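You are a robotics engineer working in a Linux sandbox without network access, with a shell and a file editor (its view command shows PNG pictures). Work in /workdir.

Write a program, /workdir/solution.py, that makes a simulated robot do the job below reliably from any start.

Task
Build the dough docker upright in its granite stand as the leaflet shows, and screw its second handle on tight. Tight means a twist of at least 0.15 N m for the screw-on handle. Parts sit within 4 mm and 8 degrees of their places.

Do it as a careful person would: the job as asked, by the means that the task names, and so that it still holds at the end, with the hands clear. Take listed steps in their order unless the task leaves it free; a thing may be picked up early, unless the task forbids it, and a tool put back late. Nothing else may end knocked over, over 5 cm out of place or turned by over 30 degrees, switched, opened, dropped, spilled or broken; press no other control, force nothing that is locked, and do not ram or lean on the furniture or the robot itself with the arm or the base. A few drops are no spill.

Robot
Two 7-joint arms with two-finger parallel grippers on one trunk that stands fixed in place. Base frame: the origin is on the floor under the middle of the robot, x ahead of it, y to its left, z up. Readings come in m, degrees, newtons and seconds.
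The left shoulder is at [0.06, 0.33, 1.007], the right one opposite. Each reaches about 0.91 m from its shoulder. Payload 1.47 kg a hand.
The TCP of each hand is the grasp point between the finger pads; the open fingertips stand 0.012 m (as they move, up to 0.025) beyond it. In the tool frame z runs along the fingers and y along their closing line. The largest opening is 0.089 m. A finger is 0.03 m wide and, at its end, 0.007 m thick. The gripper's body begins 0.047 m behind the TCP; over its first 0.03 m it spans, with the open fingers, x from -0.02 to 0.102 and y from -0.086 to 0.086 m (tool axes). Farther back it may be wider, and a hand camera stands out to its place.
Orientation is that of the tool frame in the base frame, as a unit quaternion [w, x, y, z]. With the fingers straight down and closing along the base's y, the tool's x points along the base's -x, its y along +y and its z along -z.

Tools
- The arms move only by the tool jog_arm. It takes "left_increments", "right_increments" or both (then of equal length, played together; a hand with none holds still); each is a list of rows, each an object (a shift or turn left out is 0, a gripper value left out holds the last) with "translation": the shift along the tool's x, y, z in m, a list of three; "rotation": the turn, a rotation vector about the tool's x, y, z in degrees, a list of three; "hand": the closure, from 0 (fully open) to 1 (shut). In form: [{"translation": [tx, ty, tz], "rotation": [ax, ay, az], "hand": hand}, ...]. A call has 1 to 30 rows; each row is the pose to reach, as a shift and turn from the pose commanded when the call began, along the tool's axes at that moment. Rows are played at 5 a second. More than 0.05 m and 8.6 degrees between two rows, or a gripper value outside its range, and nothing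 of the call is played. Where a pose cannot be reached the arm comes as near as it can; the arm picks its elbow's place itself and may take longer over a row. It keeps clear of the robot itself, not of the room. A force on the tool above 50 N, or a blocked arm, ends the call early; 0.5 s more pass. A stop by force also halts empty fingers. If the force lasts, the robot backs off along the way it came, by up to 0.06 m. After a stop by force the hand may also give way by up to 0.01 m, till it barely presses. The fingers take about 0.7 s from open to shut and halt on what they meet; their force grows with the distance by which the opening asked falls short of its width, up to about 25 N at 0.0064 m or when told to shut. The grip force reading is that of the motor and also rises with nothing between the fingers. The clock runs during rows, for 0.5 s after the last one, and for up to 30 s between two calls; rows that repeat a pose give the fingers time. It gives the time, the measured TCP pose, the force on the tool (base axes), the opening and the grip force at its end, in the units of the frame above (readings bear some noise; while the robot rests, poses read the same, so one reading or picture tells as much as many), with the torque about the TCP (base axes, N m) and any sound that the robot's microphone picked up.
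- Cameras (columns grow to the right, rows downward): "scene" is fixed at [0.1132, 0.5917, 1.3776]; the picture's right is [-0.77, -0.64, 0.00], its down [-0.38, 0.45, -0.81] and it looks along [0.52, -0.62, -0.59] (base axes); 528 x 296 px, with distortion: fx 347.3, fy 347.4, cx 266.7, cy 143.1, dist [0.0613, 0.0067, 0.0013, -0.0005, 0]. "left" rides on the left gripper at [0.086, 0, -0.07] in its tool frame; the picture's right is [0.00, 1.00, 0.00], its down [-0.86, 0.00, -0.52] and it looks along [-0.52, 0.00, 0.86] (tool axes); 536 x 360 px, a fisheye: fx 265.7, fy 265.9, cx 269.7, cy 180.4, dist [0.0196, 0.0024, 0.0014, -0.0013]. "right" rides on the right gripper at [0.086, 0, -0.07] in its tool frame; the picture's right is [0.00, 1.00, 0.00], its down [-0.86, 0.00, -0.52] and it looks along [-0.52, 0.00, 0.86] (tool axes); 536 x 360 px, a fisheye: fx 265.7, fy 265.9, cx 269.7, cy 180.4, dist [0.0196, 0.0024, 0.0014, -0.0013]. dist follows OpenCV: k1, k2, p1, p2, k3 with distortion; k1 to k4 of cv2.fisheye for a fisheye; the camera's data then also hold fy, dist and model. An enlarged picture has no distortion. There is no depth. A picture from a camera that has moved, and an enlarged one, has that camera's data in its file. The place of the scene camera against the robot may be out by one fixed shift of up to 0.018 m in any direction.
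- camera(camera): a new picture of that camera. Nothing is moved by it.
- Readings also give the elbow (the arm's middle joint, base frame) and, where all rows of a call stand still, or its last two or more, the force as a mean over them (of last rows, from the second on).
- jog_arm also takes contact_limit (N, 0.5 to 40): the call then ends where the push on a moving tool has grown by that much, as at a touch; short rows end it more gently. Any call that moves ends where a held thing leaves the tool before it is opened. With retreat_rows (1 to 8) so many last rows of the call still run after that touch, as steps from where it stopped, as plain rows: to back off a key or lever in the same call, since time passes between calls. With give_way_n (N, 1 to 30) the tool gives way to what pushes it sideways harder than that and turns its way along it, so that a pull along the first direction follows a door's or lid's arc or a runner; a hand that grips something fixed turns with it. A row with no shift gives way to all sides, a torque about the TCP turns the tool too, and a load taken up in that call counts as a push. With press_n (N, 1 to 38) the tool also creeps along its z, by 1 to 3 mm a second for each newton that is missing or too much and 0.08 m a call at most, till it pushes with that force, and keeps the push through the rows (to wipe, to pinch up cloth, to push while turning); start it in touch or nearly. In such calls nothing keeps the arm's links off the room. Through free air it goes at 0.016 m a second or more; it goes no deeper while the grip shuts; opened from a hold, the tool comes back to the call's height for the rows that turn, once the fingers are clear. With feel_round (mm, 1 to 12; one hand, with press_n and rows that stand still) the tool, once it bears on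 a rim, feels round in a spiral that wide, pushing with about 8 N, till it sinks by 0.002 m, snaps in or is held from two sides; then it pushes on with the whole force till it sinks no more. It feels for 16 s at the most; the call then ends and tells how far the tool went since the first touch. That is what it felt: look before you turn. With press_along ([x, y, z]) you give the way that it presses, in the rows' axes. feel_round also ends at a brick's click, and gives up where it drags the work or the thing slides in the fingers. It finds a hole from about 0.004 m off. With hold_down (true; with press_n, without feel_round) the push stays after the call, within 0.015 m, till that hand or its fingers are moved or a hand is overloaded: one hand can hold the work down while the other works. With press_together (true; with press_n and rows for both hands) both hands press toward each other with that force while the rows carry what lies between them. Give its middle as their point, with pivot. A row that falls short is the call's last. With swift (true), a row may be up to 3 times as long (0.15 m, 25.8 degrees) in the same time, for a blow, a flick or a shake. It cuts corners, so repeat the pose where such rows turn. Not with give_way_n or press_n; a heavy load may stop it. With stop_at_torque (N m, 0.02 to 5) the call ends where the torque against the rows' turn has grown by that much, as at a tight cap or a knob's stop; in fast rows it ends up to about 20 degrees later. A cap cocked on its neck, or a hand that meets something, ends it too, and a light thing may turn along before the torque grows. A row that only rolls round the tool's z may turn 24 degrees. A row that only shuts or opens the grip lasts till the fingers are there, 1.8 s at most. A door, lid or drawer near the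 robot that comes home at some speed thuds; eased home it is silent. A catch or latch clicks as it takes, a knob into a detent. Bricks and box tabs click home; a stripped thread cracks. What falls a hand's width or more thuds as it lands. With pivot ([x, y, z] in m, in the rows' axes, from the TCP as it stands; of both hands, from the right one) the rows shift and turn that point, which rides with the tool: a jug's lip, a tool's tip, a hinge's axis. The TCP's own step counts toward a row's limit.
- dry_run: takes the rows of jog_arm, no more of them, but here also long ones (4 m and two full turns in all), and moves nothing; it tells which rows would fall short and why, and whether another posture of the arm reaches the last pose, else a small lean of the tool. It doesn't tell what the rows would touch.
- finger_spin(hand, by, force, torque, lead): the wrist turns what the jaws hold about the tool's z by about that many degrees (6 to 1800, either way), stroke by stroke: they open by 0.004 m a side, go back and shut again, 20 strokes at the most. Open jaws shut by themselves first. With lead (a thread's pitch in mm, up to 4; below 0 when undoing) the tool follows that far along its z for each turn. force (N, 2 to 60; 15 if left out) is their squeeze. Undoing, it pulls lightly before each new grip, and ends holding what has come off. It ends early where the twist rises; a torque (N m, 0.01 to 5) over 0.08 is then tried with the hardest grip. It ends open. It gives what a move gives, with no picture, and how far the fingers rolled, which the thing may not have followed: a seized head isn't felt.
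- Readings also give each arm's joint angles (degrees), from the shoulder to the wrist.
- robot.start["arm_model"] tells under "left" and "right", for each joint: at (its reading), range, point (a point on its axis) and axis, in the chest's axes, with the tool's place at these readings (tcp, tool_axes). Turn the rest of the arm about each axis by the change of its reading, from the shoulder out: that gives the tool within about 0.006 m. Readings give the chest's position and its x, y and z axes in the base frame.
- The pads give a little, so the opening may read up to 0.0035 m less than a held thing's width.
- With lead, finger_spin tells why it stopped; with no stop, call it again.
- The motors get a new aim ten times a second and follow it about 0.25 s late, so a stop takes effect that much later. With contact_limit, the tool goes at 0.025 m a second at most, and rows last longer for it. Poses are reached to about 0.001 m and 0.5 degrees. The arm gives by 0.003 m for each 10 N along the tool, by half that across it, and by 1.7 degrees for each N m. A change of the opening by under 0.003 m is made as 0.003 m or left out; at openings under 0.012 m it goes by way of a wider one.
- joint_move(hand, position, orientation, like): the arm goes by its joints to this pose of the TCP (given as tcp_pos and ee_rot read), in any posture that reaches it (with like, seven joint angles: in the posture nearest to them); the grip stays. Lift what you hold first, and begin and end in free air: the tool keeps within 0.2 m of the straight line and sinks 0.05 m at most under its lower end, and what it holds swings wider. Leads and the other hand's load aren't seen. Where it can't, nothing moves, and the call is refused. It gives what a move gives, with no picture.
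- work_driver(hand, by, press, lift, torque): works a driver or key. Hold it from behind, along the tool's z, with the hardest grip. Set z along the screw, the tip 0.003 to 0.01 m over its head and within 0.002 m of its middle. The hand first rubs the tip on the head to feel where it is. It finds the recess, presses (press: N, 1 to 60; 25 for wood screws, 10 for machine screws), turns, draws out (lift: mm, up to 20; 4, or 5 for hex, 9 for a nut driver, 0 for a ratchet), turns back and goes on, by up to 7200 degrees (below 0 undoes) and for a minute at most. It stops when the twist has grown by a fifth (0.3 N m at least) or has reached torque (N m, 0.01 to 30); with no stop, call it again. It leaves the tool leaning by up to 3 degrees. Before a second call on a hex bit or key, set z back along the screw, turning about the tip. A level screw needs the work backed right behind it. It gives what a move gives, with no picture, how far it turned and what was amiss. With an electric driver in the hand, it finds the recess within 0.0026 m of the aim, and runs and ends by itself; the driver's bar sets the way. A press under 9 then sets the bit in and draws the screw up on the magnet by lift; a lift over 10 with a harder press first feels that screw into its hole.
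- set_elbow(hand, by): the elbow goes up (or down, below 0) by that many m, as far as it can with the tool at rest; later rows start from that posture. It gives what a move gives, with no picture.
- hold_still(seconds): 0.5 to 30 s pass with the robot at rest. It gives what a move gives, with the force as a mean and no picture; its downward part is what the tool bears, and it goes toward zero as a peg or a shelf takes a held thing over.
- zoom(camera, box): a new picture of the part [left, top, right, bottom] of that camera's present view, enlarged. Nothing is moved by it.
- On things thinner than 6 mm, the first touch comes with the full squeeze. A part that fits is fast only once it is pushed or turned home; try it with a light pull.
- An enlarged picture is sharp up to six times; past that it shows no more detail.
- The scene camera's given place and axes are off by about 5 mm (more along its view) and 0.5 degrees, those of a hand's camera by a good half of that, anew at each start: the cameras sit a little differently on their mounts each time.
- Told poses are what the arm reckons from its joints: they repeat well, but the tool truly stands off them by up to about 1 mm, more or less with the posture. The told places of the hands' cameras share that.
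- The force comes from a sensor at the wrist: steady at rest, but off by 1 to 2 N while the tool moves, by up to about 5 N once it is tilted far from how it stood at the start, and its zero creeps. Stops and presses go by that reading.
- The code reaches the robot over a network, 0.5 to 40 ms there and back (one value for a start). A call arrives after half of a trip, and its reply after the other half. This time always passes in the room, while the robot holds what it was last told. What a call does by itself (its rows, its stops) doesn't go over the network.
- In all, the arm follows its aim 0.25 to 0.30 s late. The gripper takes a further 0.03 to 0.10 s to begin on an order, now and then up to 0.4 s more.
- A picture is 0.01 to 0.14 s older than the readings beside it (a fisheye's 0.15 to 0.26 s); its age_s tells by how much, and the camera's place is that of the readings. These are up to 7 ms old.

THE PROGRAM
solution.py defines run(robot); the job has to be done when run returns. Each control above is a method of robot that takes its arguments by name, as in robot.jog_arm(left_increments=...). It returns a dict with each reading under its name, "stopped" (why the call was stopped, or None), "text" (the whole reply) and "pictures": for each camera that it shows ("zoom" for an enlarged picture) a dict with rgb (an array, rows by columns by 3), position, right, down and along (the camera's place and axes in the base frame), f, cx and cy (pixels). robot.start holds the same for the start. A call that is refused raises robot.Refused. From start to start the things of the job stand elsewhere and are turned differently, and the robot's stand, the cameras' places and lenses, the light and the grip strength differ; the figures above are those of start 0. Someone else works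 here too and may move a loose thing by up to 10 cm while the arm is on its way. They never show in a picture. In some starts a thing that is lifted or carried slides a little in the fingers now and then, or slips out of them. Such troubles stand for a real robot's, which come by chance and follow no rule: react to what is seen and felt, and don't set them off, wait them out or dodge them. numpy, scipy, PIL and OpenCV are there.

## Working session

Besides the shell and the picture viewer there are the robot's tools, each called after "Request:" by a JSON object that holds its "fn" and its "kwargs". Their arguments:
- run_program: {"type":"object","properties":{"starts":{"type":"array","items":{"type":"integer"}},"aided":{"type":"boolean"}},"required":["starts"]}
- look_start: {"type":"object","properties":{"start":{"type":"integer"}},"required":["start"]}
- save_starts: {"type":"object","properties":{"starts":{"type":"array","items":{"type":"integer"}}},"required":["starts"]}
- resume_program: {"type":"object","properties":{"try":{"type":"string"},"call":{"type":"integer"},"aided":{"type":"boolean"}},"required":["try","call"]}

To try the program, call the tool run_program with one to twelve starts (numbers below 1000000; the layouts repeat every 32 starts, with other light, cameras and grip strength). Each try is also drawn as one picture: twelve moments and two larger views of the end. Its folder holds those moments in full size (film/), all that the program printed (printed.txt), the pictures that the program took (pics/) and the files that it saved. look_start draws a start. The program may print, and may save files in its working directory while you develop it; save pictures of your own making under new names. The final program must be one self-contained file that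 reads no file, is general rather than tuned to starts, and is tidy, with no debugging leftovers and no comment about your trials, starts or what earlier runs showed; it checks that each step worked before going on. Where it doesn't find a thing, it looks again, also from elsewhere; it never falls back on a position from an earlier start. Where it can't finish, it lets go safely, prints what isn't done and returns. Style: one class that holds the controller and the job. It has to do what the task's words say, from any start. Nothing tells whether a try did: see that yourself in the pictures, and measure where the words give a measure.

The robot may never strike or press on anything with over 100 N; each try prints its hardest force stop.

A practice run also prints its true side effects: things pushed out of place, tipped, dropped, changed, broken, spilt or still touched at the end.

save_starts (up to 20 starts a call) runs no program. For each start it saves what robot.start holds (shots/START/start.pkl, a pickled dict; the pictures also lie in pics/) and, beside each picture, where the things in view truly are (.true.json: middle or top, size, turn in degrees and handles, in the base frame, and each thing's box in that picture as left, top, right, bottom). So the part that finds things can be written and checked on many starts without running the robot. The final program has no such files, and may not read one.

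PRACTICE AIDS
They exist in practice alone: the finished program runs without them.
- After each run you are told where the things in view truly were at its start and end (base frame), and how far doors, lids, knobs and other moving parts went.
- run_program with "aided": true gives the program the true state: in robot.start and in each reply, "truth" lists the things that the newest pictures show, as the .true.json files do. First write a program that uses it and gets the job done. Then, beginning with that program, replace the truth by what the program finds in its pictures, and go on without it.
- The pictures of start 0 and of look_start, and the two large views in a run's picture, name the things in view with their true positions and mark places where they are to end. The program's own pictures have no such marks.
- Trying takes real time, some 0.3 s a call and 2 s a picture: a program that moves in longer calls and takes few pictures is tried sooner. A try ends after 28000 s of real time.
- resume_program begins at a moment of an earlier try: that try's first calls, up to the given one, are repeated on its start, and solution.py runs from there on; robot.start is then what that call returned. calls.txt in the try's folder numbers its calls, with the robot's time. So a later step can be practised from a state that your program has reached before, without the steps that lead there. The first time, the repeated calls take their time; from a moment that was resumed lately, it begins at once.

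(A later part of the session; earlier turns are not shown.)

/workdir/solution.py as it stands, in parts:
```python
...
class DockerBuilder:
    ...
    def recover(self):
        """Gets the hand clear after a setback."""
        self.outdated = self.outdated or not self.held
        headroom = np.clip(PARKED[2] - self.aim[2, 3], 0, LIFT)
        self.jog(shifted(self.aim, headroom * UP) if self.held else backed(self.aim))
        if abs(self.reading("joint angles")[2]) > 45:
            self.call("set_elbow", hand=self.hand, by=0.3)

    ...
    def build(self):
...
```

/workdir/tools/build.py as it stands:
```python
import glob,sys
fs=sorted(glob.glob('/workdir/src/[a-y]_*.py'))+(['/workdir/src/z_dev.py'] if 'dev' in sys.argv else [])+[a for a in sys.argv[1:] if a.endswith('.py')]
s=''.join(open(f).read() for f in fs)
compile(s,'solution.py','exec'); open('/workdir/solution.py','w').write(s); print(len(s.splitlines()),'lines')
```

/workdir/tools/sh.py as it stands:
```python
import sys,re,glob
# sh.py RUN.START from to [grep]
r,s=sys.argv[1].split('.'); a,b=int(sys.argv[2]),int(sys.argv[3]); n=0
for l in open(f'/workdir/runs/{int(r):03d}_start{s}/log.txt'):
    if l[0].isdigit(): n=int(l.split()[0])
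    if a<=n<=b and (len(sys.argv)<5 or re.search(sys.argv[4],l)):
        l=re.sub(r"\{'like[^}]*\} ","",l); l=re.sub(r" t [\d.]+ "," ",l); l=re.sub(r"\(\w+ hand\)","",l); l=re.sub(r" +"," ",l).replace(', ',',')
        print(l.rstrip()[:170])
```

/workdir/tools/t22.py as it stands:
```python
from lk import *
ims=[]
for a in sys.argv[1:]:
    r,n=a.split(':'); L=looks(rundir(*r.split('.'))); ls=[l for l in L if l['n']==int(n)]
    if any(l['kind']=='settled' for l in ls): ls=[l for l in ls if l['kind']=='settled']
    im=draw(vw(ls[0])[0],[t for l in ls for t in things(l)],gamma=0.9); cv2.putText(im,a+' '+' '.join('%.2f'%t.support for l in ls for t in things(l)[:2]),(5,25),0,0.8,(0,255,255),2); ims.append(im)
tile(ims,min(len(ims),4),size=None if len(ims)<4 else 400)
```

```bash
cd /workdir; python tools/sh.py 30.18 28 290 'PRINT|press_n|plan_pick axle w 0.01 .|settled axle|plan_deliv' | cut -c1-135 | head -40; python tools/sh.py 30.19 28 100 'PRINT|plan_pick|axle' | cut -c1-135 | head -24
```

```text
 settled axle [ 0.9272 -0.413 0.7571] sup 0.68 tilt 88.4 hd 7.2 ERR [ 0.2 -0. -0.9] T87 Y-2.0
40 jog_arm r {'press_n': 7,'press_along': [-0.64,0.0,0.77],'n': 16} [0.853,-0.4528,0.781] q [-4,66,-2,56,-44,34,74] w 0.0 F [1.8,-1.1,0
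PRINT axle: no hand could take it where it lay
 settled axle [ 0.9247 -0.4386 0.7561] sup 0.71 tilt 89.6 hd -96.7 ERR [-0.3 1.4 0.1] T89 Y80.0
71 jog_arm r {'press_n': 7,'press_along': [-0.64,-0.0,0.77],'n': 16} [0.8521,-0.4683,0.7839] q [-5,66,-2,56,-45,33,72] w 0.0 F [2.0,-1.
PRINT axle: no hand could take it where it lay
 settled axle [ 0.9215 -0.4648 0.7565] sup 0.66 tilt 89.7 hd -102.1 ERR [-0.5 1.2 0.5] T89 Y83.0
103 jog_arm r {'press_n': 7,'press_along': [-0.5,-0.0,0.87],'n': 15} [0.8174,-0.4673,0.7955] q [-15,56,4,71,24,27,-48] w 0.0 F [3.2,0.9
PRINT axle: no hand could take it where it lay
 settled axle [ 0.8921 -0.4846 0.7568] sup 0.51 tilt 90.5 hd -122.0 ERR [ 0.1 0.4 -1.2] T87 Y166.0
134 jog_arm r {'press_n': 7,'press_along': [-0.34,-0.0,0.94],'n': 16} [0.7931,-0.4886,0.7947] q [-12,54,0,71,-2,34,4] w 0.0 F [4.4,0.2,
PRINT axle: no hand could take it where it lay
 settled axle [ 0.8608 -0.5032 0.7568] sup 0.59 tilt 88.9 hd -63.1 ERR [-0.2 0.8 -1.2] T87 Y166.0
165 jog_arm r {'press_n': 7,'press_along': [-0.34,0.0,0.94],'n': 15} [0.7534,-0.4892,0.7945] q [-9,48,-3,81,-16,35,47] w 0.0 F [4.4,-0.
PRINT axle: no hand could take it where it lay
 settled axle [ 0.8276 -0.503 0.7569] sup 0.60 tilt 90.5 hd -120.0 ERR [-0.4 1. -1.1] T87 Y167.0
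196 jog_arm r {'press_n': 7,'press_along': [-0.17,0.0,0.98],'n': 16} [0.7258,-0.4877,0.7932] q [-14,46,1,82,-1,41,2] w 0.0 F [3.3,-0.8,
PRINT axle: no hand could take it where it lay
 settled axle [ 0.7949 -0.5042 0.7536] sup 0.53 tilt 92.8 hd -162.1 ERR [-0.1 -0.2 -4.4] T87 Y167.0
227 jog_arm r {'press_n': 7,'press_along': [-0.17,-0.0,0.98],'n': 15} [0.6998,-0.4674,0.7935] q [-11,40,-1,92,0,37,3] w 0.0 F [4.0,-2.1
PRINT axle: no hand could take it where it lay
 settled axle [ 0.7669 -0.4861 0.756 ] sup 0.69 tilt 89.8 hd 62.8 ERR [ 0.9 0.9 -2. ] T87 Y167.0
 > plan_pick axle w 0.01 right cost 4.39 tilt 95 at [-0.0229 0.0061 0.1029] cpu 3.6
 settled axle [ 0.7666 -0.4866 0.7564] sup 0.51 tilt 88.9 hd -75.2 ERR [ 0.6 0.4 -1.6] T87 Y167.0
 > plan_delivery final False cost 1.80 place [0.719 0.1261 0.74 ] q [ 51. 65. 0. 63. -109. 75. 132.] cpu 0.5
 settled axle [0.7223 0.1274 0.8452] sup 0.73 tilt 0.0 hd -1.8 ERR [1.3 1.4 0.2] T0 Y177.0
 > plan_pick axle w 0.01 left cost 0.61 tilt 25 at [-0.0036 -0.001 0.193 ] cpu 1.0
 settled axle [0.7201 0.1263 0.8452] sup 0.47 tilt 0.0 hd 4.2 ERR [-0.9 0.3 0.2] T0 Y177.0
 > plan_delivery final True cost 0.16 place [ 0.6025 -0.0134 0.748 ] q [ 19. 34. -0. 70. 25. 79. -98.] cpu 0.1
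 scene_in axle [ 0.7636 -0.4778 0.7652] sup 0.54 tilt 82.6 hd -19.0 ERR [ 6.6 -14.8 -39.8] T58 Y-71.0
 best_fit axle [ 0.7604 -0.4687 0.79 ] sup 0.53 tilt 63.8 hd -69.9 ERR [ 3.4 -5.7 -15. ] T58 Y-71.0
 settled axle [ 0.7581 -0.4651 0.7968] sup 0.52 tilt 64.8 hd -73.1 ERR [ 1.1 -2.1 -8.2] T58 Y-71.0
 > plan_pick None cpu 0.1
 > plan_pick axle w 0.01 right cost 3.28 tilt 95 at [-0.0085 -0.0023 0.1042] cpu 1.8
 best_fit axle [ 0.7574 -0.4648 0.8011] sup 0.37 tilt 62.0 hd -73.4 ERR [ 0.4 -1.8 -3.9] T58 Y-71.0
 settled axle [ 0.7571 -0.4646 0.8015] sup 0.37 tilt 61.3 hd -72.1 ERR [ 0.1 -1.6 -3.5] T58 Y-71.0
PRINT axle: it has gone from its place
 scene_in axle [ 0.7571 -0.4642 0.8061] sup 0.53 tilt 61.9 hd -65.5 ERR [ 0.1 -1.2 1.1] T58 Y-71.0
 best_fit axle [ 0.7572 -0.464 0.7987] sup 0.55 tilt 67.9 hd -30.7 ERR [ 0.2 -1. -6.3] T58 Y-71.0
 settled axle [ 0.7585 -0.4656 0.7945] sup 0.55 tilt 65.3 hd -66.8 ERR [ 1.5 -2.6 -10.5] T58 Y-71.0
 > plan_pick None cpu 0.2
 > plan_pick axle w 0.01 right cost 4.26 tilt 95 at [-0.0085 -0.0023 0.1042] cpu 2.0
 best_fit axle [ 0.7582 -0.4639 0.795 ] sup 0.37 tilt 63.7 hd -72.6 ERR [ 1.2 -0.9 -10. ] T58 Y-71.0
 settled axle [ 0.7576 -0.4648 0.7988] sup 0.38 tilt 63.1 hd -72.1 ERR [ 0.6 -1.8 -6.2] T58 Y-71.0
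PRINT axle: it has gone from its place
 scene_in axle [ 0.7568 -0.4645 0.8026] sup 0.48 tilt 62.2 hd -56.4 ERR [-0.2 -1.5 -2.4] T58 Y-71.0
 best_fit axle [ 0.7563 -0.4641 0.8046] sup 0.59 tilt 58.7 hd -70.3 ERR [-0.7 -1.1 -0.4] T58 Y-71.0
 settled axle [ 0.7565 -0.464 0.806 ] sup 0.58 tilt 58.3 hd -71.9 ERR [-0.5 -1. 1. ] T58 Y-71.0
 > plan_pick None cpu 0.1
 > plan_pick axle w 0.01 right cost 3.10 tilt 85 at [-0.0088 0. 0.1058] cpu 3.4
 best_fit axle [ 0.7571 -0.4637 0.804 ] sup 0.61 tilt 58.8 hd -71.9 ERR [ 0.1 -0.7 -1. ] T58 Y-71.0
 settled axle [ 0.7573 -0.4641 0.8056] sup 0.59 tilt 58.7 hd -71.4 ERR [ 0.3 -1.1 0.6] T58 Y-71.0
```

```bash
cd /workdir/tools; python t22.py 30.17:35 30.17:38 30.17:46 30.70:48 2>&1 | tail -3; grep -c "axle: it didn't go in" ../runs/0{20,22,23,24,30}_start*/log.txt | grep -v ":0" | sed 's/..\/runs\///; s/\/log.txt//' | tr '\n' ' '; python sh.py 30.17 33 47 'zoom'
```

```text
020_start14:1 020_start3:1 020_start7:3 023_start70:2 023_start76:1 024_start105:2 030_start17:7 030_start70:7 35 zoom right {'box': [169,83,374,288]}
38 zoom right {'box': [220,124,320,224]}
46 zoom right {'box': [147,67,395,315]}
```

View /workdir/out/m.png

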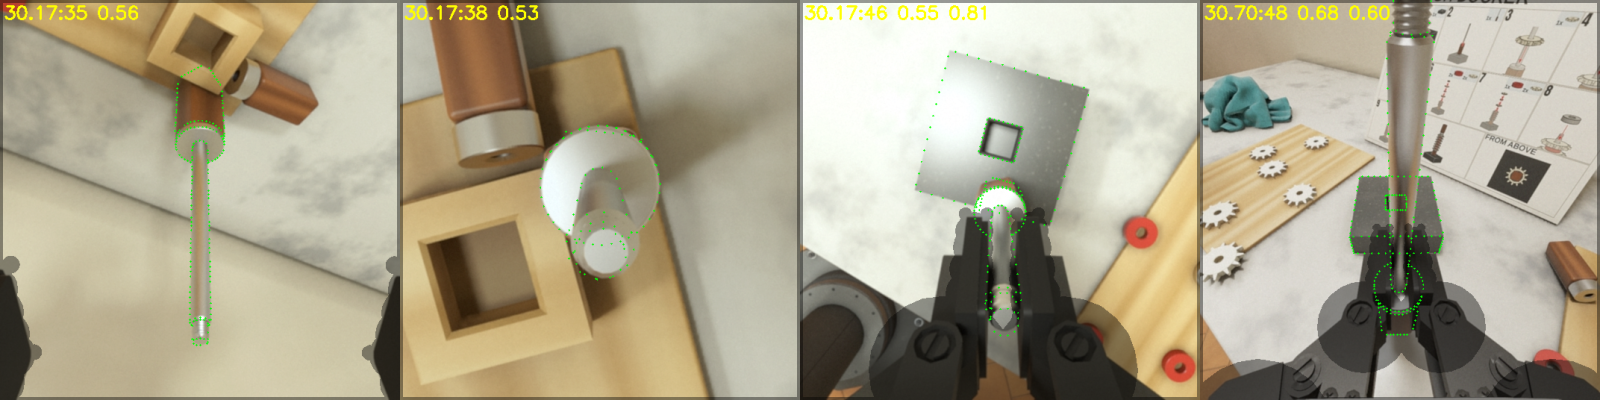

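```bash
cd /workdir; python tools/build.py; cp solution.py old/final_a.py; python tools/unused.py; awk 'length>120' solution.py; grep -n "open(\|pickle\|truth\|import " solution.py; grep -n "#" solution.py | grep -v "# ---" | cut -c1-160; python -m pyflakes solution.py 2>&1 | head -5; tail -5 solution.py
```

```text
1534 lines
unused method __init__
record fields unread []
self attrs unread set()
6:from contextlib import suppress
7:from itertools import islice
8:from types import SimpleNamespace as Record
10:import cv2
11:import numpy as np
12:from scipy.sparse.csgraph import dijkstra
13:from scipy.spatial.transform import Rotation
1290:        # A wheel's teeth are thin, so the fingers go right down to what it lies on.
1410:        # A press leaves the commanded pose some way under the tool, so the rise is measured.
python3.13: No module named pyflakes
            self.persist("withdrawal", self.withdraw)


def run(robot):
    DockerBuilder(robot).build()
```

Request:
{"fn": "run_program", "kwargs": {"starts": [20,21,22,23,24,25,26,27,28,29,30,31]}}

```text
start 20: the program ran to its end; ended at 1241 s after 635 calls; force stops 0; side effects: none; picture: runs/031_start20/film.png
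truly, at the start (base frame, m): granite stand middle [0.605, 0.005, 0.761], turned -17.0 degrees; docker axle middle [0.779, -0.291, 0.845], turned 63.0 degrees; spiked wheel middle [0.446, 0.225, 0.75], turned 100.0 degrees; red spacer middle [0.643, -0.299, 0.752], turned 79.0 degrees; spiked wheel middle [0.458, 0.394, 0.752], turned -29.0 degrees; red spacer middle [0.427, -0.195, 0.751], turned 68.0 degrees; spiked wheel middle [0.478, 0.497, 0.752], turned 55.0 degrees; red spacer middle [0.638, -0.242, 0.752], turned -129.0 degrees; spiked wheel middle [0.584, 0.245, 0.752], turned 82.0 degrees; red spacer middle [0.453, -0.325, 0.752], turned 106.0 degrees; spiked wheel middle [0.63, 0.384, 0.752], turned 35.0 degrees; red spacer middle [0.574, -0.203, 0.752], turned -129.0 degrees; spiked wheel middle [0.654, 0.484, 0.752], turned 104.0 degrees; red spacer middle [0.589, -0.13, 0.751], turned 143.0 degrees; spiked wheel middle [0.732, 0.394, 0.752], turned -129.0 degrees; steel collar middle [0.518, -0.384, 0.752], turned -96.0 degrees
truly, at the end (base frame, m): granite stand middle [0.605, 0.005, 0.761], turned -17.0 degrees; docker axle middle [0.605, 0.005, 0.853], turned 70.0 degrees; spiked wheel middle [0.604, 0.004, 0.934], turned 12.0 degrees; spiked wheel middle [0.605, 0.005, 0.899], turned 11.0 degrees; red spacer middle [0.605, 0.005, 0.907], turned -165.0 degrees; spiked wheel middle [0.605, 0.005, 0.916], turned -108.0 degrees; red spacer middle [0.605, 0.005, 0.89], turned -174.0 degrees; spiked wheel middle [0.605, 0.005, 0.845], turned -16.0 degrees; spiked wheel middle [0.605, 0.004, 0.827], turned -82.0 degrees; spiked wheel middle [0.604, 0.005, 0.881], turned -18.0 degrees; red spacer middle [0.605, 0.005, 0.925], turned 89.0 degrees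; spiked wheel middle [0.604, 0.005, 0.863], turned 163.0 degrees; steel collar middle [0.605, 0.004, 0.943], turned 22.0 degrees; screw-on handle middle [0.605, 0.005, 0.985], turned 132.0 degrees; parts board middle [0.59, 0.365, 0.744], turned -90.0 degrees; parts board middle [0.59, -0.265, 0.759], turned -90.0 degrees
spiked wheel: the fingers didn't close on it
spiked wheel: it left the fingers

start 21: the program ran to its end; ended at 1093 s after 560 calls; force stops 0; side effects: none; picture: runs/031_start21/film.png
truly, at the start (base frame, m): granite stand middle [0.528, 0.044, 0.761], turned -56.0 degrees; docker axle middle [0.741, -0.337, 0.845], turned 129.0 degrees; spiked wheel middle [0.44, 0.227, 0.752], turned -90.0 degrees; red spacer middle [0.38, -0.245, 0.752], turned 86.0 degrees; spiked wheel middle [0.453, 0.333, 0.752], turned 110.0 degrees; red spacer middle [0.498, -0.311, 0.752], turned 3.0 degrees; spiked wheel middle [0.392, 0.44, 0.752], turned 63.0 degrees; red spacer middle [0.562, -0.387, 0.752], turned -102.0 degrees; spiked wheel middle [0.577, 0.18, 0.751], turned 31.0 degrees; red spacer middle [0.475, -0.373, 0.752], turned -59.0 degrees; spiked wheel middle [0.373, 0.311, 0.751], turned 7.0 degrees; red spacer middle [0.579, -0.297, 0.752], turned 130.0 degrees; spiked wheel middle [0.56, 0.448, 0.752], turned 66.0 degrees; red spacer middle [0.375, -0.386, 0.751], turned -26.0 degrees; spiked wheel middle [0.642, 0.329, 0.752], turned 125.0 degrees; steel collar middle [0.502, -0.203, 0.752], turned 135.0 degrees
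truly, at the end (base frame, m): granite stand middle [0.528, 0.043, 0.761], turned -56.0 degrees; docker axle middle [0.528, 0.043, 0.853], turned -150.0 degrees; spiked wheel middle [0.527, 0.043, 0.845], turned -30.0 degrees; red spacer middle [0.527, 0.043, 0.89], turned 158.0 degrees; spiked wheel middle [0.527, 0.043, 0.863], turned 150.0 degrees; red spacer middle [0.527, 0.043, 0.907], turned -61.0 degrees; spiked wheel middle [0.527, 0.044, 0.881], turned 93.0 degrees; red spacer middle [0.527, 0.043, 0.854], turned 13.0 degrees; spiked wheel middle [0.527, 0.043, 0.899], turned 60.0 degrees; red spacer middle [0.528, 0.043, 0.872], turned 66.0 degrees; spiked wheel middle [0.527, 0.043, 0.934], turned -89.0 degrees; red spacer middle [0.527, 0.044, 0.836], turned -114.0 degrees; spiked wheel middle [0.527, 0.043, 0.916], turned -61.0 degrees; red spacer middle [0.527, 0.043, 0.925], turned 79.0 degrees; spiked wheel middle [0.527, 0.044, 0.827], turned 30.0 degrees; steel collar middle [0.527, 0.043, 0.943], turned -134.0 degrees
spiked wheel: the fingers didn't close on it

start 22: the program ran to its end; ended at 1110 s after 558 calls; force stops 0; side effects: none; picture: runs/031_start22/film.png
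truly, at the start (base frame, m): granite stand middle [0.519, 0.028, 0.761], turned 79.0 degrees; docker axle middle [0.726, -0.29, 0.845], turned 76.0 degrees; spiked wheel middle [0.459, 0.27, 0.752], turned 82.0 degrees; red spacer middle [0.383, -0.181, 0.752], turned 135.0 degrees; spiked wheel middle [0.43, 0.345, 0.752], turned -89.0 degrees; red spacer middle [0.429, -0.125, 0.749], turned 43.0 degrees; spiked wheel middle [0.401, 0.424, 0.752], turned -21.0 degrees; red spacer middle [0.386, -0.281, 0.752], turned -84.0 degrees; spiked wheel middle [0.567, 0.245, 0.752], turned 36.0 degrees; red spacer middle [0.51, -0.143, 0.752], turned -60.0 degrees; spiked wheel middle [0.592, 0.352, 0.752], turned -97.0 degrees; red spacer middle [0.383, -0.334, 0.752], turned 13.0 degrees; spiked wheel middle [0.57, 0.438, 0.752], turned -91.0 degrees; red spacer middle [0.472, -0.34, 0.752], turned -53.0 degrees; spiked wheel middle [0.794, 0.294, 0.744], turned -89.0 degrees; steel collar middle [0.581, -0.355, 0.752], turned -48.0 degrees
truly, at the end (base frame, m): granite stand middle [0.519, 0.028, 0.761], turned 78.0 degrees; docker axle middle [0.519, 0.028, 0.853], turned 165.0 degrees; spiked wheel middle [0.519, 0.029, 0.881], turned 45.0 degrees; red spacer middle [0.519, 0.028, 0.836], turned 93.0 degrees; spiked wheel middle [0.519, 0.028, 0.934], turned -107.0 degrees; red spacer middle [0.519, 0.028, 0.89], turned -16.0 degrees; spiked wheel middle [0.519, 0.028, 0.899], turned -167.0 degrees; red spacer middle [0.519, 0.029, 0.872], turned -27.0 degrees; spiked wheel middle [0.519, 0.028, 0.827], turned -44.0 degrees; red spacer middle [0.519, 0.028, 0.907], turned -141.0 degrees; spiked wheel middle [0.519, 0.029, 0.845], turned -44.0 degrees;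 red spacer middle [0.519, 0.028, 0.925], turned 45.0 degrees; spiked wheel middle [0.519, 0.028, 0.863], turned -51.0 degrees; red spacer middle [0.519, 0.029, 0.854], turned 79.0 degrees; spiked wheel middle [0.519, 0.028, 0.916], turned -106.0 degrees; steel collar middle [0.519, 0.028, 0.943], turned -24.0 degrees
spiked wheel: the fingers met something on the way to it

start 23: the program ran to its end; ended at 1019 s after 549 calls; force stops 0; side effects: none; picture: runs/031_start23/film.png
truly, at the start (base frame, m): granite stand middle [0.661, -0.131, 0.761], turned -100.0 degrees; docker axle middle [0.726, -0.293, 0.853], turned -103.0 degrees; spiked wheel middle [0.481, 0.084, 0.751], turned -34.0 degrees; red spacer middle [0.574, -0.553, 0.75], turned 75.0 degrees; spiked wheel middle [0.52, 0.204, 0.752], turned 136.0 degrees; red spacer middle [0.496, -0.395, 0.752], turned 43.0 degrees; spiked wheel middle [0.584, 0.348, 0.752], turned -167.0 degrees; red spacer middle [0.642, -0.548, 0.751], turned -172.0 degrees; spiked wheel middle [0.625, 0.129, 0.752], turned 145.0 degrees; red spacer middle [0.618, -0.275, 0.749], turned -60.0 degrees; spiked wheel middle [0.623, 0.22, 0.752], turned 85.0 degrees; red spacer middle [0.482, -0.295, 0.752], turned -160.0 degrees; spiked wheel middle [0.672, 0.303, 0.752], turned 154.0 degrees; red spacer middle [0.69, -0.386, 0.752], turned -180.0 degrees; spiked wheel middle [0.729, 0.192, 0.752], turned 46.0 degrees; steel collar middle [0.621, -0.335, 0.752], turned 105.0 degrees
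truly, at the end (base frame, m): granite stand middle [0.66, -0.131, 0.761], turned -100.0 degrees; docker axle middle [0.66, -0.131, 0.853], turned -103.0 degrees; spiked wheel middle [0.661, -0.131, 0.934], turned 46.0 degrees; red spacer middle [0.661, -0.131, 0.925], turned 141.0 degrees; spiked wheel middle [0.66, -0.131, 0.881], turned 107.0 degrees; red spacer middle [0.66, -0.132, 0.89], turned -19.0 degrees; spiked wheel middle [0.661, -0.131, 0.916], turned 47.0 degrees; red spacer middle [0.661, -0.131, 0.907], turned -65.0 degrees; spiked wheel middle [0.66, -0.131, 0.899], turned 107.0 degrees; red spacer middle [0.66, -0.131, 0.836], turned -143.0 degrees; spiked wheel middle [0.661, -0.131, 0.845], turned -9.0 degrees; red spacer middle [0.66, -0.131, 0.872], turned 131.0 degrees; spiked wheel middle [0.66, -0.131, 0.827], turned 47.0 degrees; red spacer middle [0.66, -0.131, 0.854], turned 157.0 degrees; spiked wheel middle [0.66, -0.131, 0.863], turned -43.0 degrees; steel collar middle [0.661, -0.131, 0.943], turned -164.0 degrees

start 24: the program ran to its end; ended at 1145 s after 590 calls; force stops 0; side effects: none; picture: runs/031_start24/film.png
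truly, at the start (base frame, m): granite stand middle [0.673, 0.018, 0.761], turned 35.0 degrees; docker axle middle [0.729, -0.212, 0.853], turned -66.0 degrees; spiked wheel middle [0.529, 0.207, 0.752], turned -27.0 degrees; red spacer middle [0.509, -0.182, 0.752], turned 74.0 degrees; spiked wheel middle [0.524, 0.319, 0.752], turned -89.0 degrees; red spacer middle [0.513, -0.253, 0.752], turned -125.0 degrees; spiked wheel middle [0.518, 0.451, 0.752], turned -90.0 degrees; red spacer middle [0.581, -0.317, 0.752], turned 77.0 degrees; spiked wheel middle [0.641, 0.187, 0.751], turned -52.0 degrees; red spacer middle [0.47, -0.425, 0.749], turned -177.0 degrees; spiked wheel middle [0.65, 0.33, 0.752], turned -1.0 degrees; red spacer middle [0.627, -0.238, 0.752], turned -81.0 degrees; spiked wheel middle [0.621, 0.432, 0.752], turned 129.0 degrees; red spacer middle [0.583, -0.444, 0.752], turned -122.0 degrees; spiked wheel middle [0.725, 0.404, 0.752], turned 168.0 degrees; steel collar middle [0.658, -0.436, 0.752], turned -141.0 degrees
truly, at the end (base frame, m): granite stand middle [0.673, 0.018, 0.761], turned 35.0 degrees; docker axle middle [0.673, 0.018, 0.853], turned -58.0 degrees; spiked wheel middle [0.673, 0.018, 0.881], turned 34.0 degrees; red spacer middle [0.673, 0.018, 0.907], turned 48.0 degrees; spiked wheel middle [0.673, 0.018, 0.845], turned 160.0 degrees; red spacer middle [0.672, 0.018, 0.854], turned -177.0 degrees; spiked wheel middle [0.673, 0.018, 0.916], turned 123.0 degrees; red spacer middle [0.673, 0.018, 0.872], turned -160.0 degrees; spiked wheel middle [0.673, 0.019, 0.934], turned -56.0 degrees; red spacer middle [0.673, 0.019, 0.925], turned -152.0 degrees; spiked wheel middle [0.672, 0.018, 0.827], turned -121.0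 degrees; red spacer middle [0.673, 0.018, 0.836], turned 16.0 degrees; spiked wheel middle [0.672, 0.019, 0.899], turned 4.0 degrees; red spacer middle [0.673, 0.018, 0.89], turned 2.0 degrees; spiked wheel middle [0.673, 0.019, 0.863], turned 159.0 degrees; steel collar middle [0.672, 0.018, 0.943], turned -155.0 degrees
red spacer: the fingers didn't close on it

start 25: the program ran to its end; ended at 1187 s after 588 calls; force stops 0; side effects: none; picture: runs/031_start25/film.png
truly, at the start (base frame, m): granite stand middle [0.647, -0.064, 0.761], turned -145.0 degrees; docker axle middle [0.783, -0.621, 0.82], turned -92.0 degrees; spiked wheel middle [0.49, 0.081, 0.751], turned -38.0 degrees; red spacer middle [0.515, -0.287, 0.752], turned 48.0 degrees; spiked wheel middle [0.492, 0.167, 0.752], turned 86.0 degrees; red spacer middle [0.506, -0.416, 0.752], turned -75.0 degrees; spiked wheel middle [0.488, 0.335, 0.752], turned -47.0 degrees; red spacer middle [0.56, -0.445, 0.752], turned 1.0 degrees; spiked wheel middle [0.62, 0.134, 0.752], turned 34.0 degrees; red spacer middle [0.613, -0.553, 0.75], turned -22.0 degrees; spiked wheel middle [0.622, 0.237, 0.752], turned -23.0 degrees; red spacer middle [0.676, -0.394, 0.752], turned -59.0 degrees; spiked wheel middle [0.633, 0.336, 0.752], turned 94.0 degrees; red spacer middle [0.702, -0.553, 0.75], turned -175.0 degrees; spiked wheel middle [0.72, 0.251, 0.752], turned -78.0 degrees; steel collar middle [0.7, -0.315, 0.752], turned -68.0 degrees
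truly, at the end (base frame, m): granite stand middle [0.647, -0.064, 0.761], turned -145.0 degrees; docker axle middle [0.647, -0.064, 0.853], turned -58.0 degrees; spiked wheel middle [0.647, -0.065, 0.934], turned 1.0 degrees; spiked wheel middle [0.647, -0.065, 0.845], turned 149.0 degrees; spiked wheel middle [0.647, -0.064, 0.863], turned -172.0 degrees; red spacer middle [0.647, -0.064, 0.907], turned 111.0 degrees; spiked wheel middle [0.647, -0.064, 0.899], turned -58.0 degrees; spiked wheel middle [0.647, -0.065, 0.827], turned -120.0 degrees; spiked wheel middle [0.647, -0.064, 0.916], turned 122.0 degrees; red spacer middle [0.648, -0.064, 0.925], turned -111.0 degrees; spiked wheel middle [0.647, -0.065, 0.881], turned -147.0 degrees; steel collar middle [0.648, -0.065, 0.943], turned -8.0 degrees; screw-on handle middle [0.647, -0.064, 0.985], turned -134.0 degrees; parts board middle [0.64, -0.415, 0.759], turned -90.0 degrees; parts board middle [0.64, 0.215, 0.744], turned -90.0 degrees
axle: no hand could take it where it lay
axle: it has gone from its place
red spacer: it isn't where it was seen
screw-on handle: the thread didn't take

start 26: the program ran to its end; ended at 1206 s after 600 calls; force stops 0; side effects: none; picture: runs/031_start26/film.png
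truly, at the start (base frame, m): granite stand middle [0.564, -0.087, 0.761], turned -180.0 degrees; docker axle middle [0.764, -0.442, 0.845], turned -88.0 degrees; spiked wheel middle [0.455, 0.134, 0.752], turned 111.0 degrees; red spacer middle [0.612, -0.436, 0.752], turned -34.0 degrees; spiked wheel middle [0.482, 0.217, 0.752], turned -91.0 degrees; red spacer middle [0.608, -0.543, 0.752], turned 124.0 degrees; spiked wheel middle [0.518, 0.313, 0.752], turned -64.0 degrees; red spacer middle [0.463, -0.52, 0.752], turned 8.0 degrees; spiked wheel middle [0.597, 0.098, 0.752], turned -98.0 degrees; red spacer middle [0.505, -0.346, 0.752], turned 119.0 degrees; spiked wheel middle [0.564, 0.21, 0.752], turned 123.0 degrees; red spacer middle [0.52, -0.55, 0.751], turned 74.0 degrees; spiked wheel middle [0.642, 0.327, 0.752], turned -32.0 degrees; red spacer middle [0.469, -0.421, 0.752], turned 54.0 degrees; spiked wheel middle [0.697, 0.11, 0.752], turned -106.0 degrees; steel collar middle [0.561, -0.295, 0.752], turned -138.0 degrees
truly, at the end (base frame, m): granite stand middle [0.564, -0.087, 0.761], turned -180.0 degrees; docker axle middle [0.564, -0.087, 0.853], turned -93.0 degrees; spiked wheel middle [0.564, -0.087, 0.934], turned 177.0 degrees; spiked wheel middle [0.564, -0.086, 0.916], turned 147.0 degrees; spiked wheel middle [0.564, -0.087, 0.881], turned -35.0 degrees; spiked wheel middle [0.564, -0.087, 0.863], turned 176.0 degrees; spiked wheel middle [0.564, -0.086, 0.827], turned -179.0 degrees; red spacer middle [0.564, -0.087, 0.925], turned -115.0 degrees; spiked wheel middle [0.564, -0.087, 0.845], turned -151.0 degrees; spiked wheel middle [0.564, -0.087, 0.899], turned -94.0 degrees; steel collar middle [0.564, -0.087, 0.943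], turned 169.0 degrees; screw-on handle middle [0.564, -0.087, 0.985], turned 27.0 degrees; parts board middle [0.59, -0.415, 0.759], turned -90.0 degrees; parts board middle [0.582, 0.216, 0.744], turned -91.0 degrees; teal t-shirt middle [0.696, 0.505, 0.772], its own corners (two of the hem, then the upper outer ends) [[0.61, 0.49, 0.742], [0.688, 0.508, 0.741], [0.744, 0.406, 0.741], [0.639, 0.579, 0.741]], the middle of its top edge [0.786, 0.477, 0.742], 21% lying open
red spacer: the fingers didn't close on it
red spacer: no hand could take it where it lay

start 27: the program ran to its end; ended at 1070 s after 547 calls; force stops 0; side effects: none; picture: runs/031_start27/film.png
truly, at the start (base frame, m): granite stand middle [0.641, -0.081, 0.761], turned 72.0 degrees; docker axle middle [0.746, -0.503, 0.853], turned 68.0 degrees; spiked wheel middle [0.432, 0.096, 0.752], turned -165.0 degrees; red spacer middle [0.489, -0.532, 0.752], turned -20.0 degrees; spiked wheel middle [0.476, 0.198, 0.752], turned -90.0 degrees; red spacer middle [0.612, -0.338, 0.752], turned -103.0 degrees; spiked wheel middle [0.543, 0.299, 0.752], turned -165.0 degrees; red spacer middle [0.653, -0.46, 0.752], turned -118.0 degrees; spiked wheel middle [0.576, 0.109, 0.752], turned -90.0 degrees; red spacer middle [0.586, -0.439, 0.752], turned -17.0 degrees; spiked wheel middle [0.588, 0.182, 0.752], turned 176.0 degrees; red spacer middle [0.524, -0.339, 0.752], turned -174.0 degrees; spiked wheel middle [0.631, 0.297, 0.752], turned 23.0 degrees; red spacer middle [0.439, -0.45, 0.752], turned 16.0 degrees; spiked wheel middle [0.695, 0.14, 0.752], turned -117.0 degrees; steel collar middle [0.499, -0.475, 0.752], turned -8.0 degrees
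truly, at the end (base frame, m): granite stand middle [0.641, -0.081, 0.761], turned 72.0 degrees; docker axle middle [0.641, -0.081, 0.853], turned 68.0 degrees; spiked wheel middle [0.641, -0.081, 0.934], turned -83.0 degrees; spiked wheel middle [0.64, -0.081, 0.916], turned -23.0 degrees; red spacer middle [0.64, -0.081, 0.907], turned -5.0 degrees; spiked wheel middle [0.64, -0.081, 0.899], turned -114.0 degrees; spiked wheel middle [0.641, -0.081, 0.863], turned -172.0 degrees; spiked wheel middle [0.64, -0.081, 0.881], turned -145.0 degrees; red spacer middle [0.641, -0.081, 0.925], turned 129.0 degrees; spiked wheel middle [0.641, -0.081, 0.827], turned -84.0 degrees; spiked wheel middle [0.641, -0.081, 0.845], turned -169.0 degrees; steel collar middle [0.64, -0.081, 0.943], turned -50.0 degrees; screw-on handle middle [0.641, -0.081, 0.985], turned 81.0 degrees; parts board middle [0.59, -0.465, 0.759], turned -90.0 degrees; teal t-shirt middle [0.696, 0.454, 0.772], its own corners (two of the hem, then the upper outer ends) [[0.611, 0.44, 0.742], [0.688, 0.458, 0.741], [0.744, 0.356, 0.741], [0.639, 0.528, 0.741]], the middle of its top edge [0.786, 0.426, 0.742], 21% lying open; parts board middle [0.576, 0.197, 0.744], turned -90.0 degrees
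screw-on handle: it has gone from its place

start 28: the program ran to its end; ended at 1214 s after 605 calls; force stops 0; side effects: none; picture: runs/031_start28/film.png
truly, at the start (base frame, m): granite stand middle [0.613, 0.051, 0.761], turned 109.0 degrees; docker axle middle [0.74, -0.049, 0.758], turned 92.0 degrees; spiked wheel middle [0.705, 0.414, 0.752], turned 75.0 degrees; red spacer middle [0.643, -0.179, 0.75], turned -47.0 degrees; spiked wheel middle [0.477, 0.325, 0.752], turned -159.0 degrees; red spacer middle [0.496, -0.413, 0.752], turned 174.0 degrees; spiked wheel middle [0.507, 0.44, 0.752], turned -125.0 degrees; red spacer middle [0.658, -0.344, 0.752], turned -57.0 degrees; spiked wheel middle [0.621, 0.219, 0.752], turned 56.0 degrees; red spacer middle [0.502, -0.316, 0.752], turned 109.0 degrees; spiked wheel middle [0.496, 0.233, 0.752], turned -28.0 degrees; red spacer middle [0.497, -0.186, 0.752], turned -145.0 degrees; spiked wheel middle [0.598, 0.411, 0.752], turned -135.0 degrees; red spacer middle [0.599, -0.338, 0.752], turned 111.0 degrees; spiked wheel middle [0.762, 0.284, 0.752], turned -16.0 degrees; steel collar middle [0.679, -0.452, 0.75], turned 152.0 degrees
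truly, at the end (base frame, m): granite stand middle [0.613, 0.051, 0.761], turned 109.0 degrees; docker axle middle [0.613, 0.051, 0.853], turned 106.0 degrees; spiked wheel middle [0.613, 0.051, 0.863], turned -22.0 degrees; red spacer middle [0.613, 0.051, 0.872], turned -94.0 degrees; spiked wheel middle [0.613, 0.051, 0.934], turned -135.0 degrees; red spacer middle [0.613, 0.051, 0.89], turned 125.0 degrees; spiked wheel middle [0.613, 0.051, 0.916], turned 106.0 degrees; red spacer middle [0.613, 0.051, 0.925], turned 32.0 degrees; spiked wheel middle [0.613, 0.051, 0.827], turned 103.0 degrees; red spacer middle [0.613, 0.051, 0.907], turned 54.0 degrees; spiked wheel middle [0.613, 0.051, 0.881], turned -55.0 degrees; red spacer middle [0.613, 0.051, 0.854], turned -64.0 degrees; spiked wheel middle [0.613, 0.051, 0.845], turned -117.0 degrees; spiked wheel middle [0.613, 0.051, 0.899], turned -48.0 degrees; steel collar middle [0.613, 0.051, 0.943], turned -135.0 degrees; screw-on handle middle [0.613, 0.051, 0.985], turned -29.0 degrees
axle: it has gone from its place
screw-on handle: no hand could take it where it lay

start 29: the program ran to its end; ended at 1208 s after 718 calls; force stops 0; side effects: none; picture: runs/031_start29/film.png
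truly, at the start (base frame, m): granite stand middle [0.661, -0.073, 0.761], turned 43.0 degrees; docker axle middle [0.837, -0.428, 0.845], turned -38.0 degrees; spiked wheel middle [0.497, 0.131, 0.751], turned 76.0 degrees; red spacer middle [0.507, -0.26, 0.752], turned -85.0 degrees; spiked wheel middle [0.53, 0.309, 0.752], turned 108.0 degrees; red spacer middle [0.471, -0.485, 0.75], turned -33.0 degrees; spiked wheel middle [0.504, 0.391, 0.752], turned -103.0 degrees; red spacer middle [0.568, -0.428, 0.752], turned -19.0 degrees; spiked wheel middle [0.618, 0.181, 0.752], turned -90.0 degrees; red spacer middle [0.574, -0.483, 0.752], turned -100.0 degrees; spiked wheel middle [0.532, 0.221, 0.752], turned -90.0 degrees; red spacer middle [0.6, -0.335, 0.752], turned 13.0 degrees; spiked wheel middle [0.673, 0.379, 0.752], turned 106.0 degrees; red spacer middle [0.694, -0.389, 0.752], turned 173.0 degrees; spiked wheel middle [0.708, 0.288, 0.752], turned -19.0 degrees; steel collar middle [0.689, -0.474, 0.752], turned -131.0 degrees
truly, at the end (base frame, m): granite stand middle [0.661, -0.073, 0.761], turned 43.0 degrees; docker axle middle [0.661, -0.073, 0.853], turned -50.0 degrees; spiked wheel middle [0.661, -0.073, 0.934], turned 161.0 degrees; red spacer middle [0.661, -0.073, 0.872], turned -151.0 degrees; spiked wheel middle [0.66, -0.073, 0.899], turned 161.0 degrees; red spacer middle [0.66, -0.073, 0.854], turned 159.0 degrees; spiked wheel middle [0.66, -0.073, 0.916], turned 131.0 degrees; red spacer middle [0.66, -0.073, 0.907], turned 96.0 degrees; spiked wheel middle [0.66, -0.073, 0.827], turned -168.0 degrees; red spacer middle [0.661, -0.073, 0.925], turned -138.0 degrees; spiked wheel middle [0.661, -0.073, 0.863], turned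 -43.0 degrees; spiked wheel middle [0.661, -0.073, 0.881], turned 12.0 degrees; red spacer middle [0.661, -0.073, 0.89], turned -112.0 degrees; spiked wheel middle [0.66, -0.073, 0.845], turned -109.0 degrees; steel collar middle [0.66, -0.073, 0.943], turned -135.0 degrees; screw-on handle middle [0.661, -0.073, 0.985], turned -79.0 degrees
spiked wheel: the fingers didn't close on it

start 30: the program ran to its end; ended at 2803 s after 934 calls; force stops 0; side effects: none; picture: runs/031_start30/film.png
truly, at the start (base frame, m): granite stand middle [0.621, -0.092, 0.761], turned -139.0 degrees; docker axle middle [0.943, -0.431, 0.758], turned 93.0 degrees; spiked wheel middle [0.478, 0.138, 0.751], turned 148.0 degrees; red spacer middle [0.618, -0.499, 0.751], turned 20.0 degrees; spiked wheel middle [0.493, 0.26, 0.752], turned -146.0 degrees; red spacer middle [0.584, -0.278, 0.752], turned -137.0 degrees; spiked wheel middle [0.508, 0.357, 0.752], turned -163.0 degrees; red spacer middle [0.682, -0.406, 0.752], turned -108.0 degrees; spiked wheel middle [0.608, 0.161, 0.752], turned -58.0 degrees; red spacer middle [0.477, -0.405, 0.751], turned 25.0 degrees; spiked wheel middle [0.659, 0.259, 0.752], turned -20.0 degrees; red spacer middle [0.524, -0.228, 0.75], turned -124.0 degrees; spiked wheel middle [0.628, 0.368, 0.752], turned -116.0 degrees; red spacer middle [0.54, -0.368, 0.752], turned -60.0 degrees; spiked wheel middle [0.789, 0.305, 0.752], turned -16.0 degrees; steel collar middle [0.653, -0.261, 0.752], turned -167.0 degrees
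truly, at the end (base frame, m): granite stand middle [0.621, -0.092, 0.761], turned -139.0 degrees; docker axle middle [0.884, -0.324, 0.756], turned 133.0 degrees; spiked wheel middle [0.478, 0.138, 0.751], turned 148.0 degrees; red spacer middle [0.618, -0.5, 0.75], turned 20.0 degrees; spiked wheel middle [0.493, 0.26, 0.752], turned -146.0 degrees; red spacer middle [0.584, -0.278, 0.752], turned -137.0 degrees; spiked wheel middle [0.508, 0.357, 0.752], turned -163.0 degrees; red spacer middle [0.682, -0.406, 0.752], turned -108.0 degrees; spiked wheel middle [0.608, 0.161, 0.752], turned -58.0 degrees; red spacer middle [0.476, -0.405, 0.751], turned 25.0 degrees; spiked wheel middle [0.659, 0.259, 0.752], turned -20.0 degrees; red spacer middle [0.524, -0.227, 0.75], turned -124.0 degrees; spiked wheel middle [0.628, 0.368, 0.752], turned -116.0 degrees; red spacer middle [0.54, -0.368, 0.752], turned -60.0 degrees; spiked wheel middle [0.789, 0.305, 0.752], turned -16.0 degrees; steel collar middle [0.653, -0.261, 0.752], turned -167.0 degrees
axle: no hand could take it where it lay
axle: no hand could take it where it lay
axle: no hand could take it where it lay
axle: no hand could take it where it lay
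axle: no hand could take it where it lay
axle: no hand could take it where it lay
axle: no hand could take it where it lay
axle: no hand could take it where it lay
axle: no hand could take it where it lay
axle: no hand could take it where it lay
axle: no hand could take it where it lay
axle: no hand could take it where it lay
axle: no hand could take it where it lay
axle: no hand could take it where it lay
axle: no hand could take it where it lay
axle: no hand could take it where it lay
axle: no hand could take it where it lay
axle: no hand could take it where it lay
axle: no hand could take it where it lay
axle: no hand could take it where it lay
axle: no hand could take it where it lay
axle: no hand could take it where it lay
axle: no hand could take it where it lay
axle: no hand could take it where it lay
axle: no hand could take it where it lay
axle: no hand could take it where it lay
axle: no hand could take it where it lay
axle: no hand could take it where it lay
axle: no hand could take it where it lay
axle: no hand could take it where it lay
Not done (gave up on the axle). Still to go on: axle, spiked wheel, red spacer, spiked wheel, red spacer, spiked wheel, red spacer, spiked wheel, red spacer, spiked wheel, red spacer, spiked wheel, red spacer, spiked wheel, steel collar, screw-on handle.
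Not done: the screw-on handle isn't screwed down tight.

start 31: the program ran to its end; ended at 1218 s after 604 calls; force stops 0; side effects: none; picture: runs/031_start31/film.png
truly, at the start (base frame, m): granite stand middle [0.661, 0.021, 0.761], turned -60.0 degrees; docker axle middle [0.774, -0.239, 0.853], turned 42.0 degrees; spiked wheel middle [0.494, 0.219, 0.752], turned 1.0 degrees; red spacer middle [0.483, -0.216, 0.752], turned 144.0 degrees; spiked wheel middle [0.488, 0.294, 0.752], turned -80.0 degrees; red spacer middle [0.639, -0.365, 0.752], turned -60.0 degrees; spiked wheel middle [0.524, 0.381, 0.752], turned -157.0 degrees; red spacer middle [0.547, -0.443, 0.752], turned -147.0 degrees; spiked wheel middle [0.629, 0.218, 0.752], turned -126.0 degrees; red spacer middle [0.583, -0.333, 0.752], turned -159.0 degrees; spiked wheel middle [0.64, 0.315, 0.752], turned -90.0 degrees; red spacer middle [0.472, -0.32, 0.75], turned 90.0 degrees; spiked wheel middle [0.604, 0.413, 0.752], turned 178.0 degrees; red spacer middle [0.555, -0.263, 0.752], turned 31.0 degrees; spiked wheel middle [0.794, 0.313, 0.752], turned -112.0 degrees; steel collar middle [0.679, -0.303, 0.752], turned -160.0 degrees
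truly, at the end (base frame, m): granite stand middle [0.661, 0.021, 0.761], turned -60.0 degrees; docker axle middle [0.661, 0.021, 0.853], turned 27.0 degrees; spiked wheel middle [0.661, 0.022, 0.899], turned 86.0 degrees; red spacer middle [0.661, 0.022, 0.925], turned -134.0 degrees; spiked wheel middle [0.661, 0.021, 0.916], turned -125.0 degrees; spiked wheel middle [0.661, 0.021, 0.881], turned -95.0 degrees; red spacer middle [0.661, 0.022, 0.907], turned -26.0 degrees; spiked wheel middle [0.661, 0.022, 0.845], turned -65.0 degrees; red spacer middle [0.66, 0.021, 0.89], turned 149.0 degrees; spiked wheel middle [0.661, 0.022, 0.827], turned -36.0 degrees; spiked wheel middle [0.662, 0.021, 0.863], turned 89.0 degrees; red spacer middle [0.661, 0.021, 0.872], turned -39.0 degrees; spiked wheel middle [0.661, 0.022, 0.934], turned -124.0 degrees; steel collar middle [0.661, 0.022, 0.943], turned 172.0 degrees; screw-on handle middle [0.661, 0.021, 0.985], turned 145.0 degrees; parts board middle [0.64, 0.315, 0.744], turned -90.0 degrees
red spacer: no hand could take it where it lay
screw-on handle: it has gone from its place
```

```bash
cd /workdir; ls runs/031_start30 runs/031_start30/film; cat > tools/ends.py <<'E'
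import sys,glob,cv2,numpy as np
ims=[]
for d in sorted(glob.glob(f'/workdir/runs/{int(sys.argv[1]):03d}_start*')):
    fs=sorted(glob.glob(d+'/pics/*zoom*.png'),key=lambda f:int(f.split('/')[-1].split('_')[0]))
    im=cv2.resize(cv2.imread(fs[-1]),(300,300)); cv2.putText(im,d.split('start')[-1],(5,25),0,0.9,(0,255,255),2); ims.append(im)
while len(ims)%6: ims.append(0*ims[0])
cv2.imwrite('/workdir/out/m.png',np.vstack([np.hstack(ims[i:i+6]) for i in range(0,len(ims),6)]))
E
python tools/ends.py 31
```

```text
runs/031_start30:
calls.txt
film
film.png
pics
printed.txt
solution.py

runs/031_start30/film:
00_0s.png
01_64s.png
02_114s.png
03_268s.png
04_408s.png
05_595s.png
06_870s.png
07_1217s.png
08_1671s.png
09_2066s.png
10_2433s.png
11_2803s.png
```

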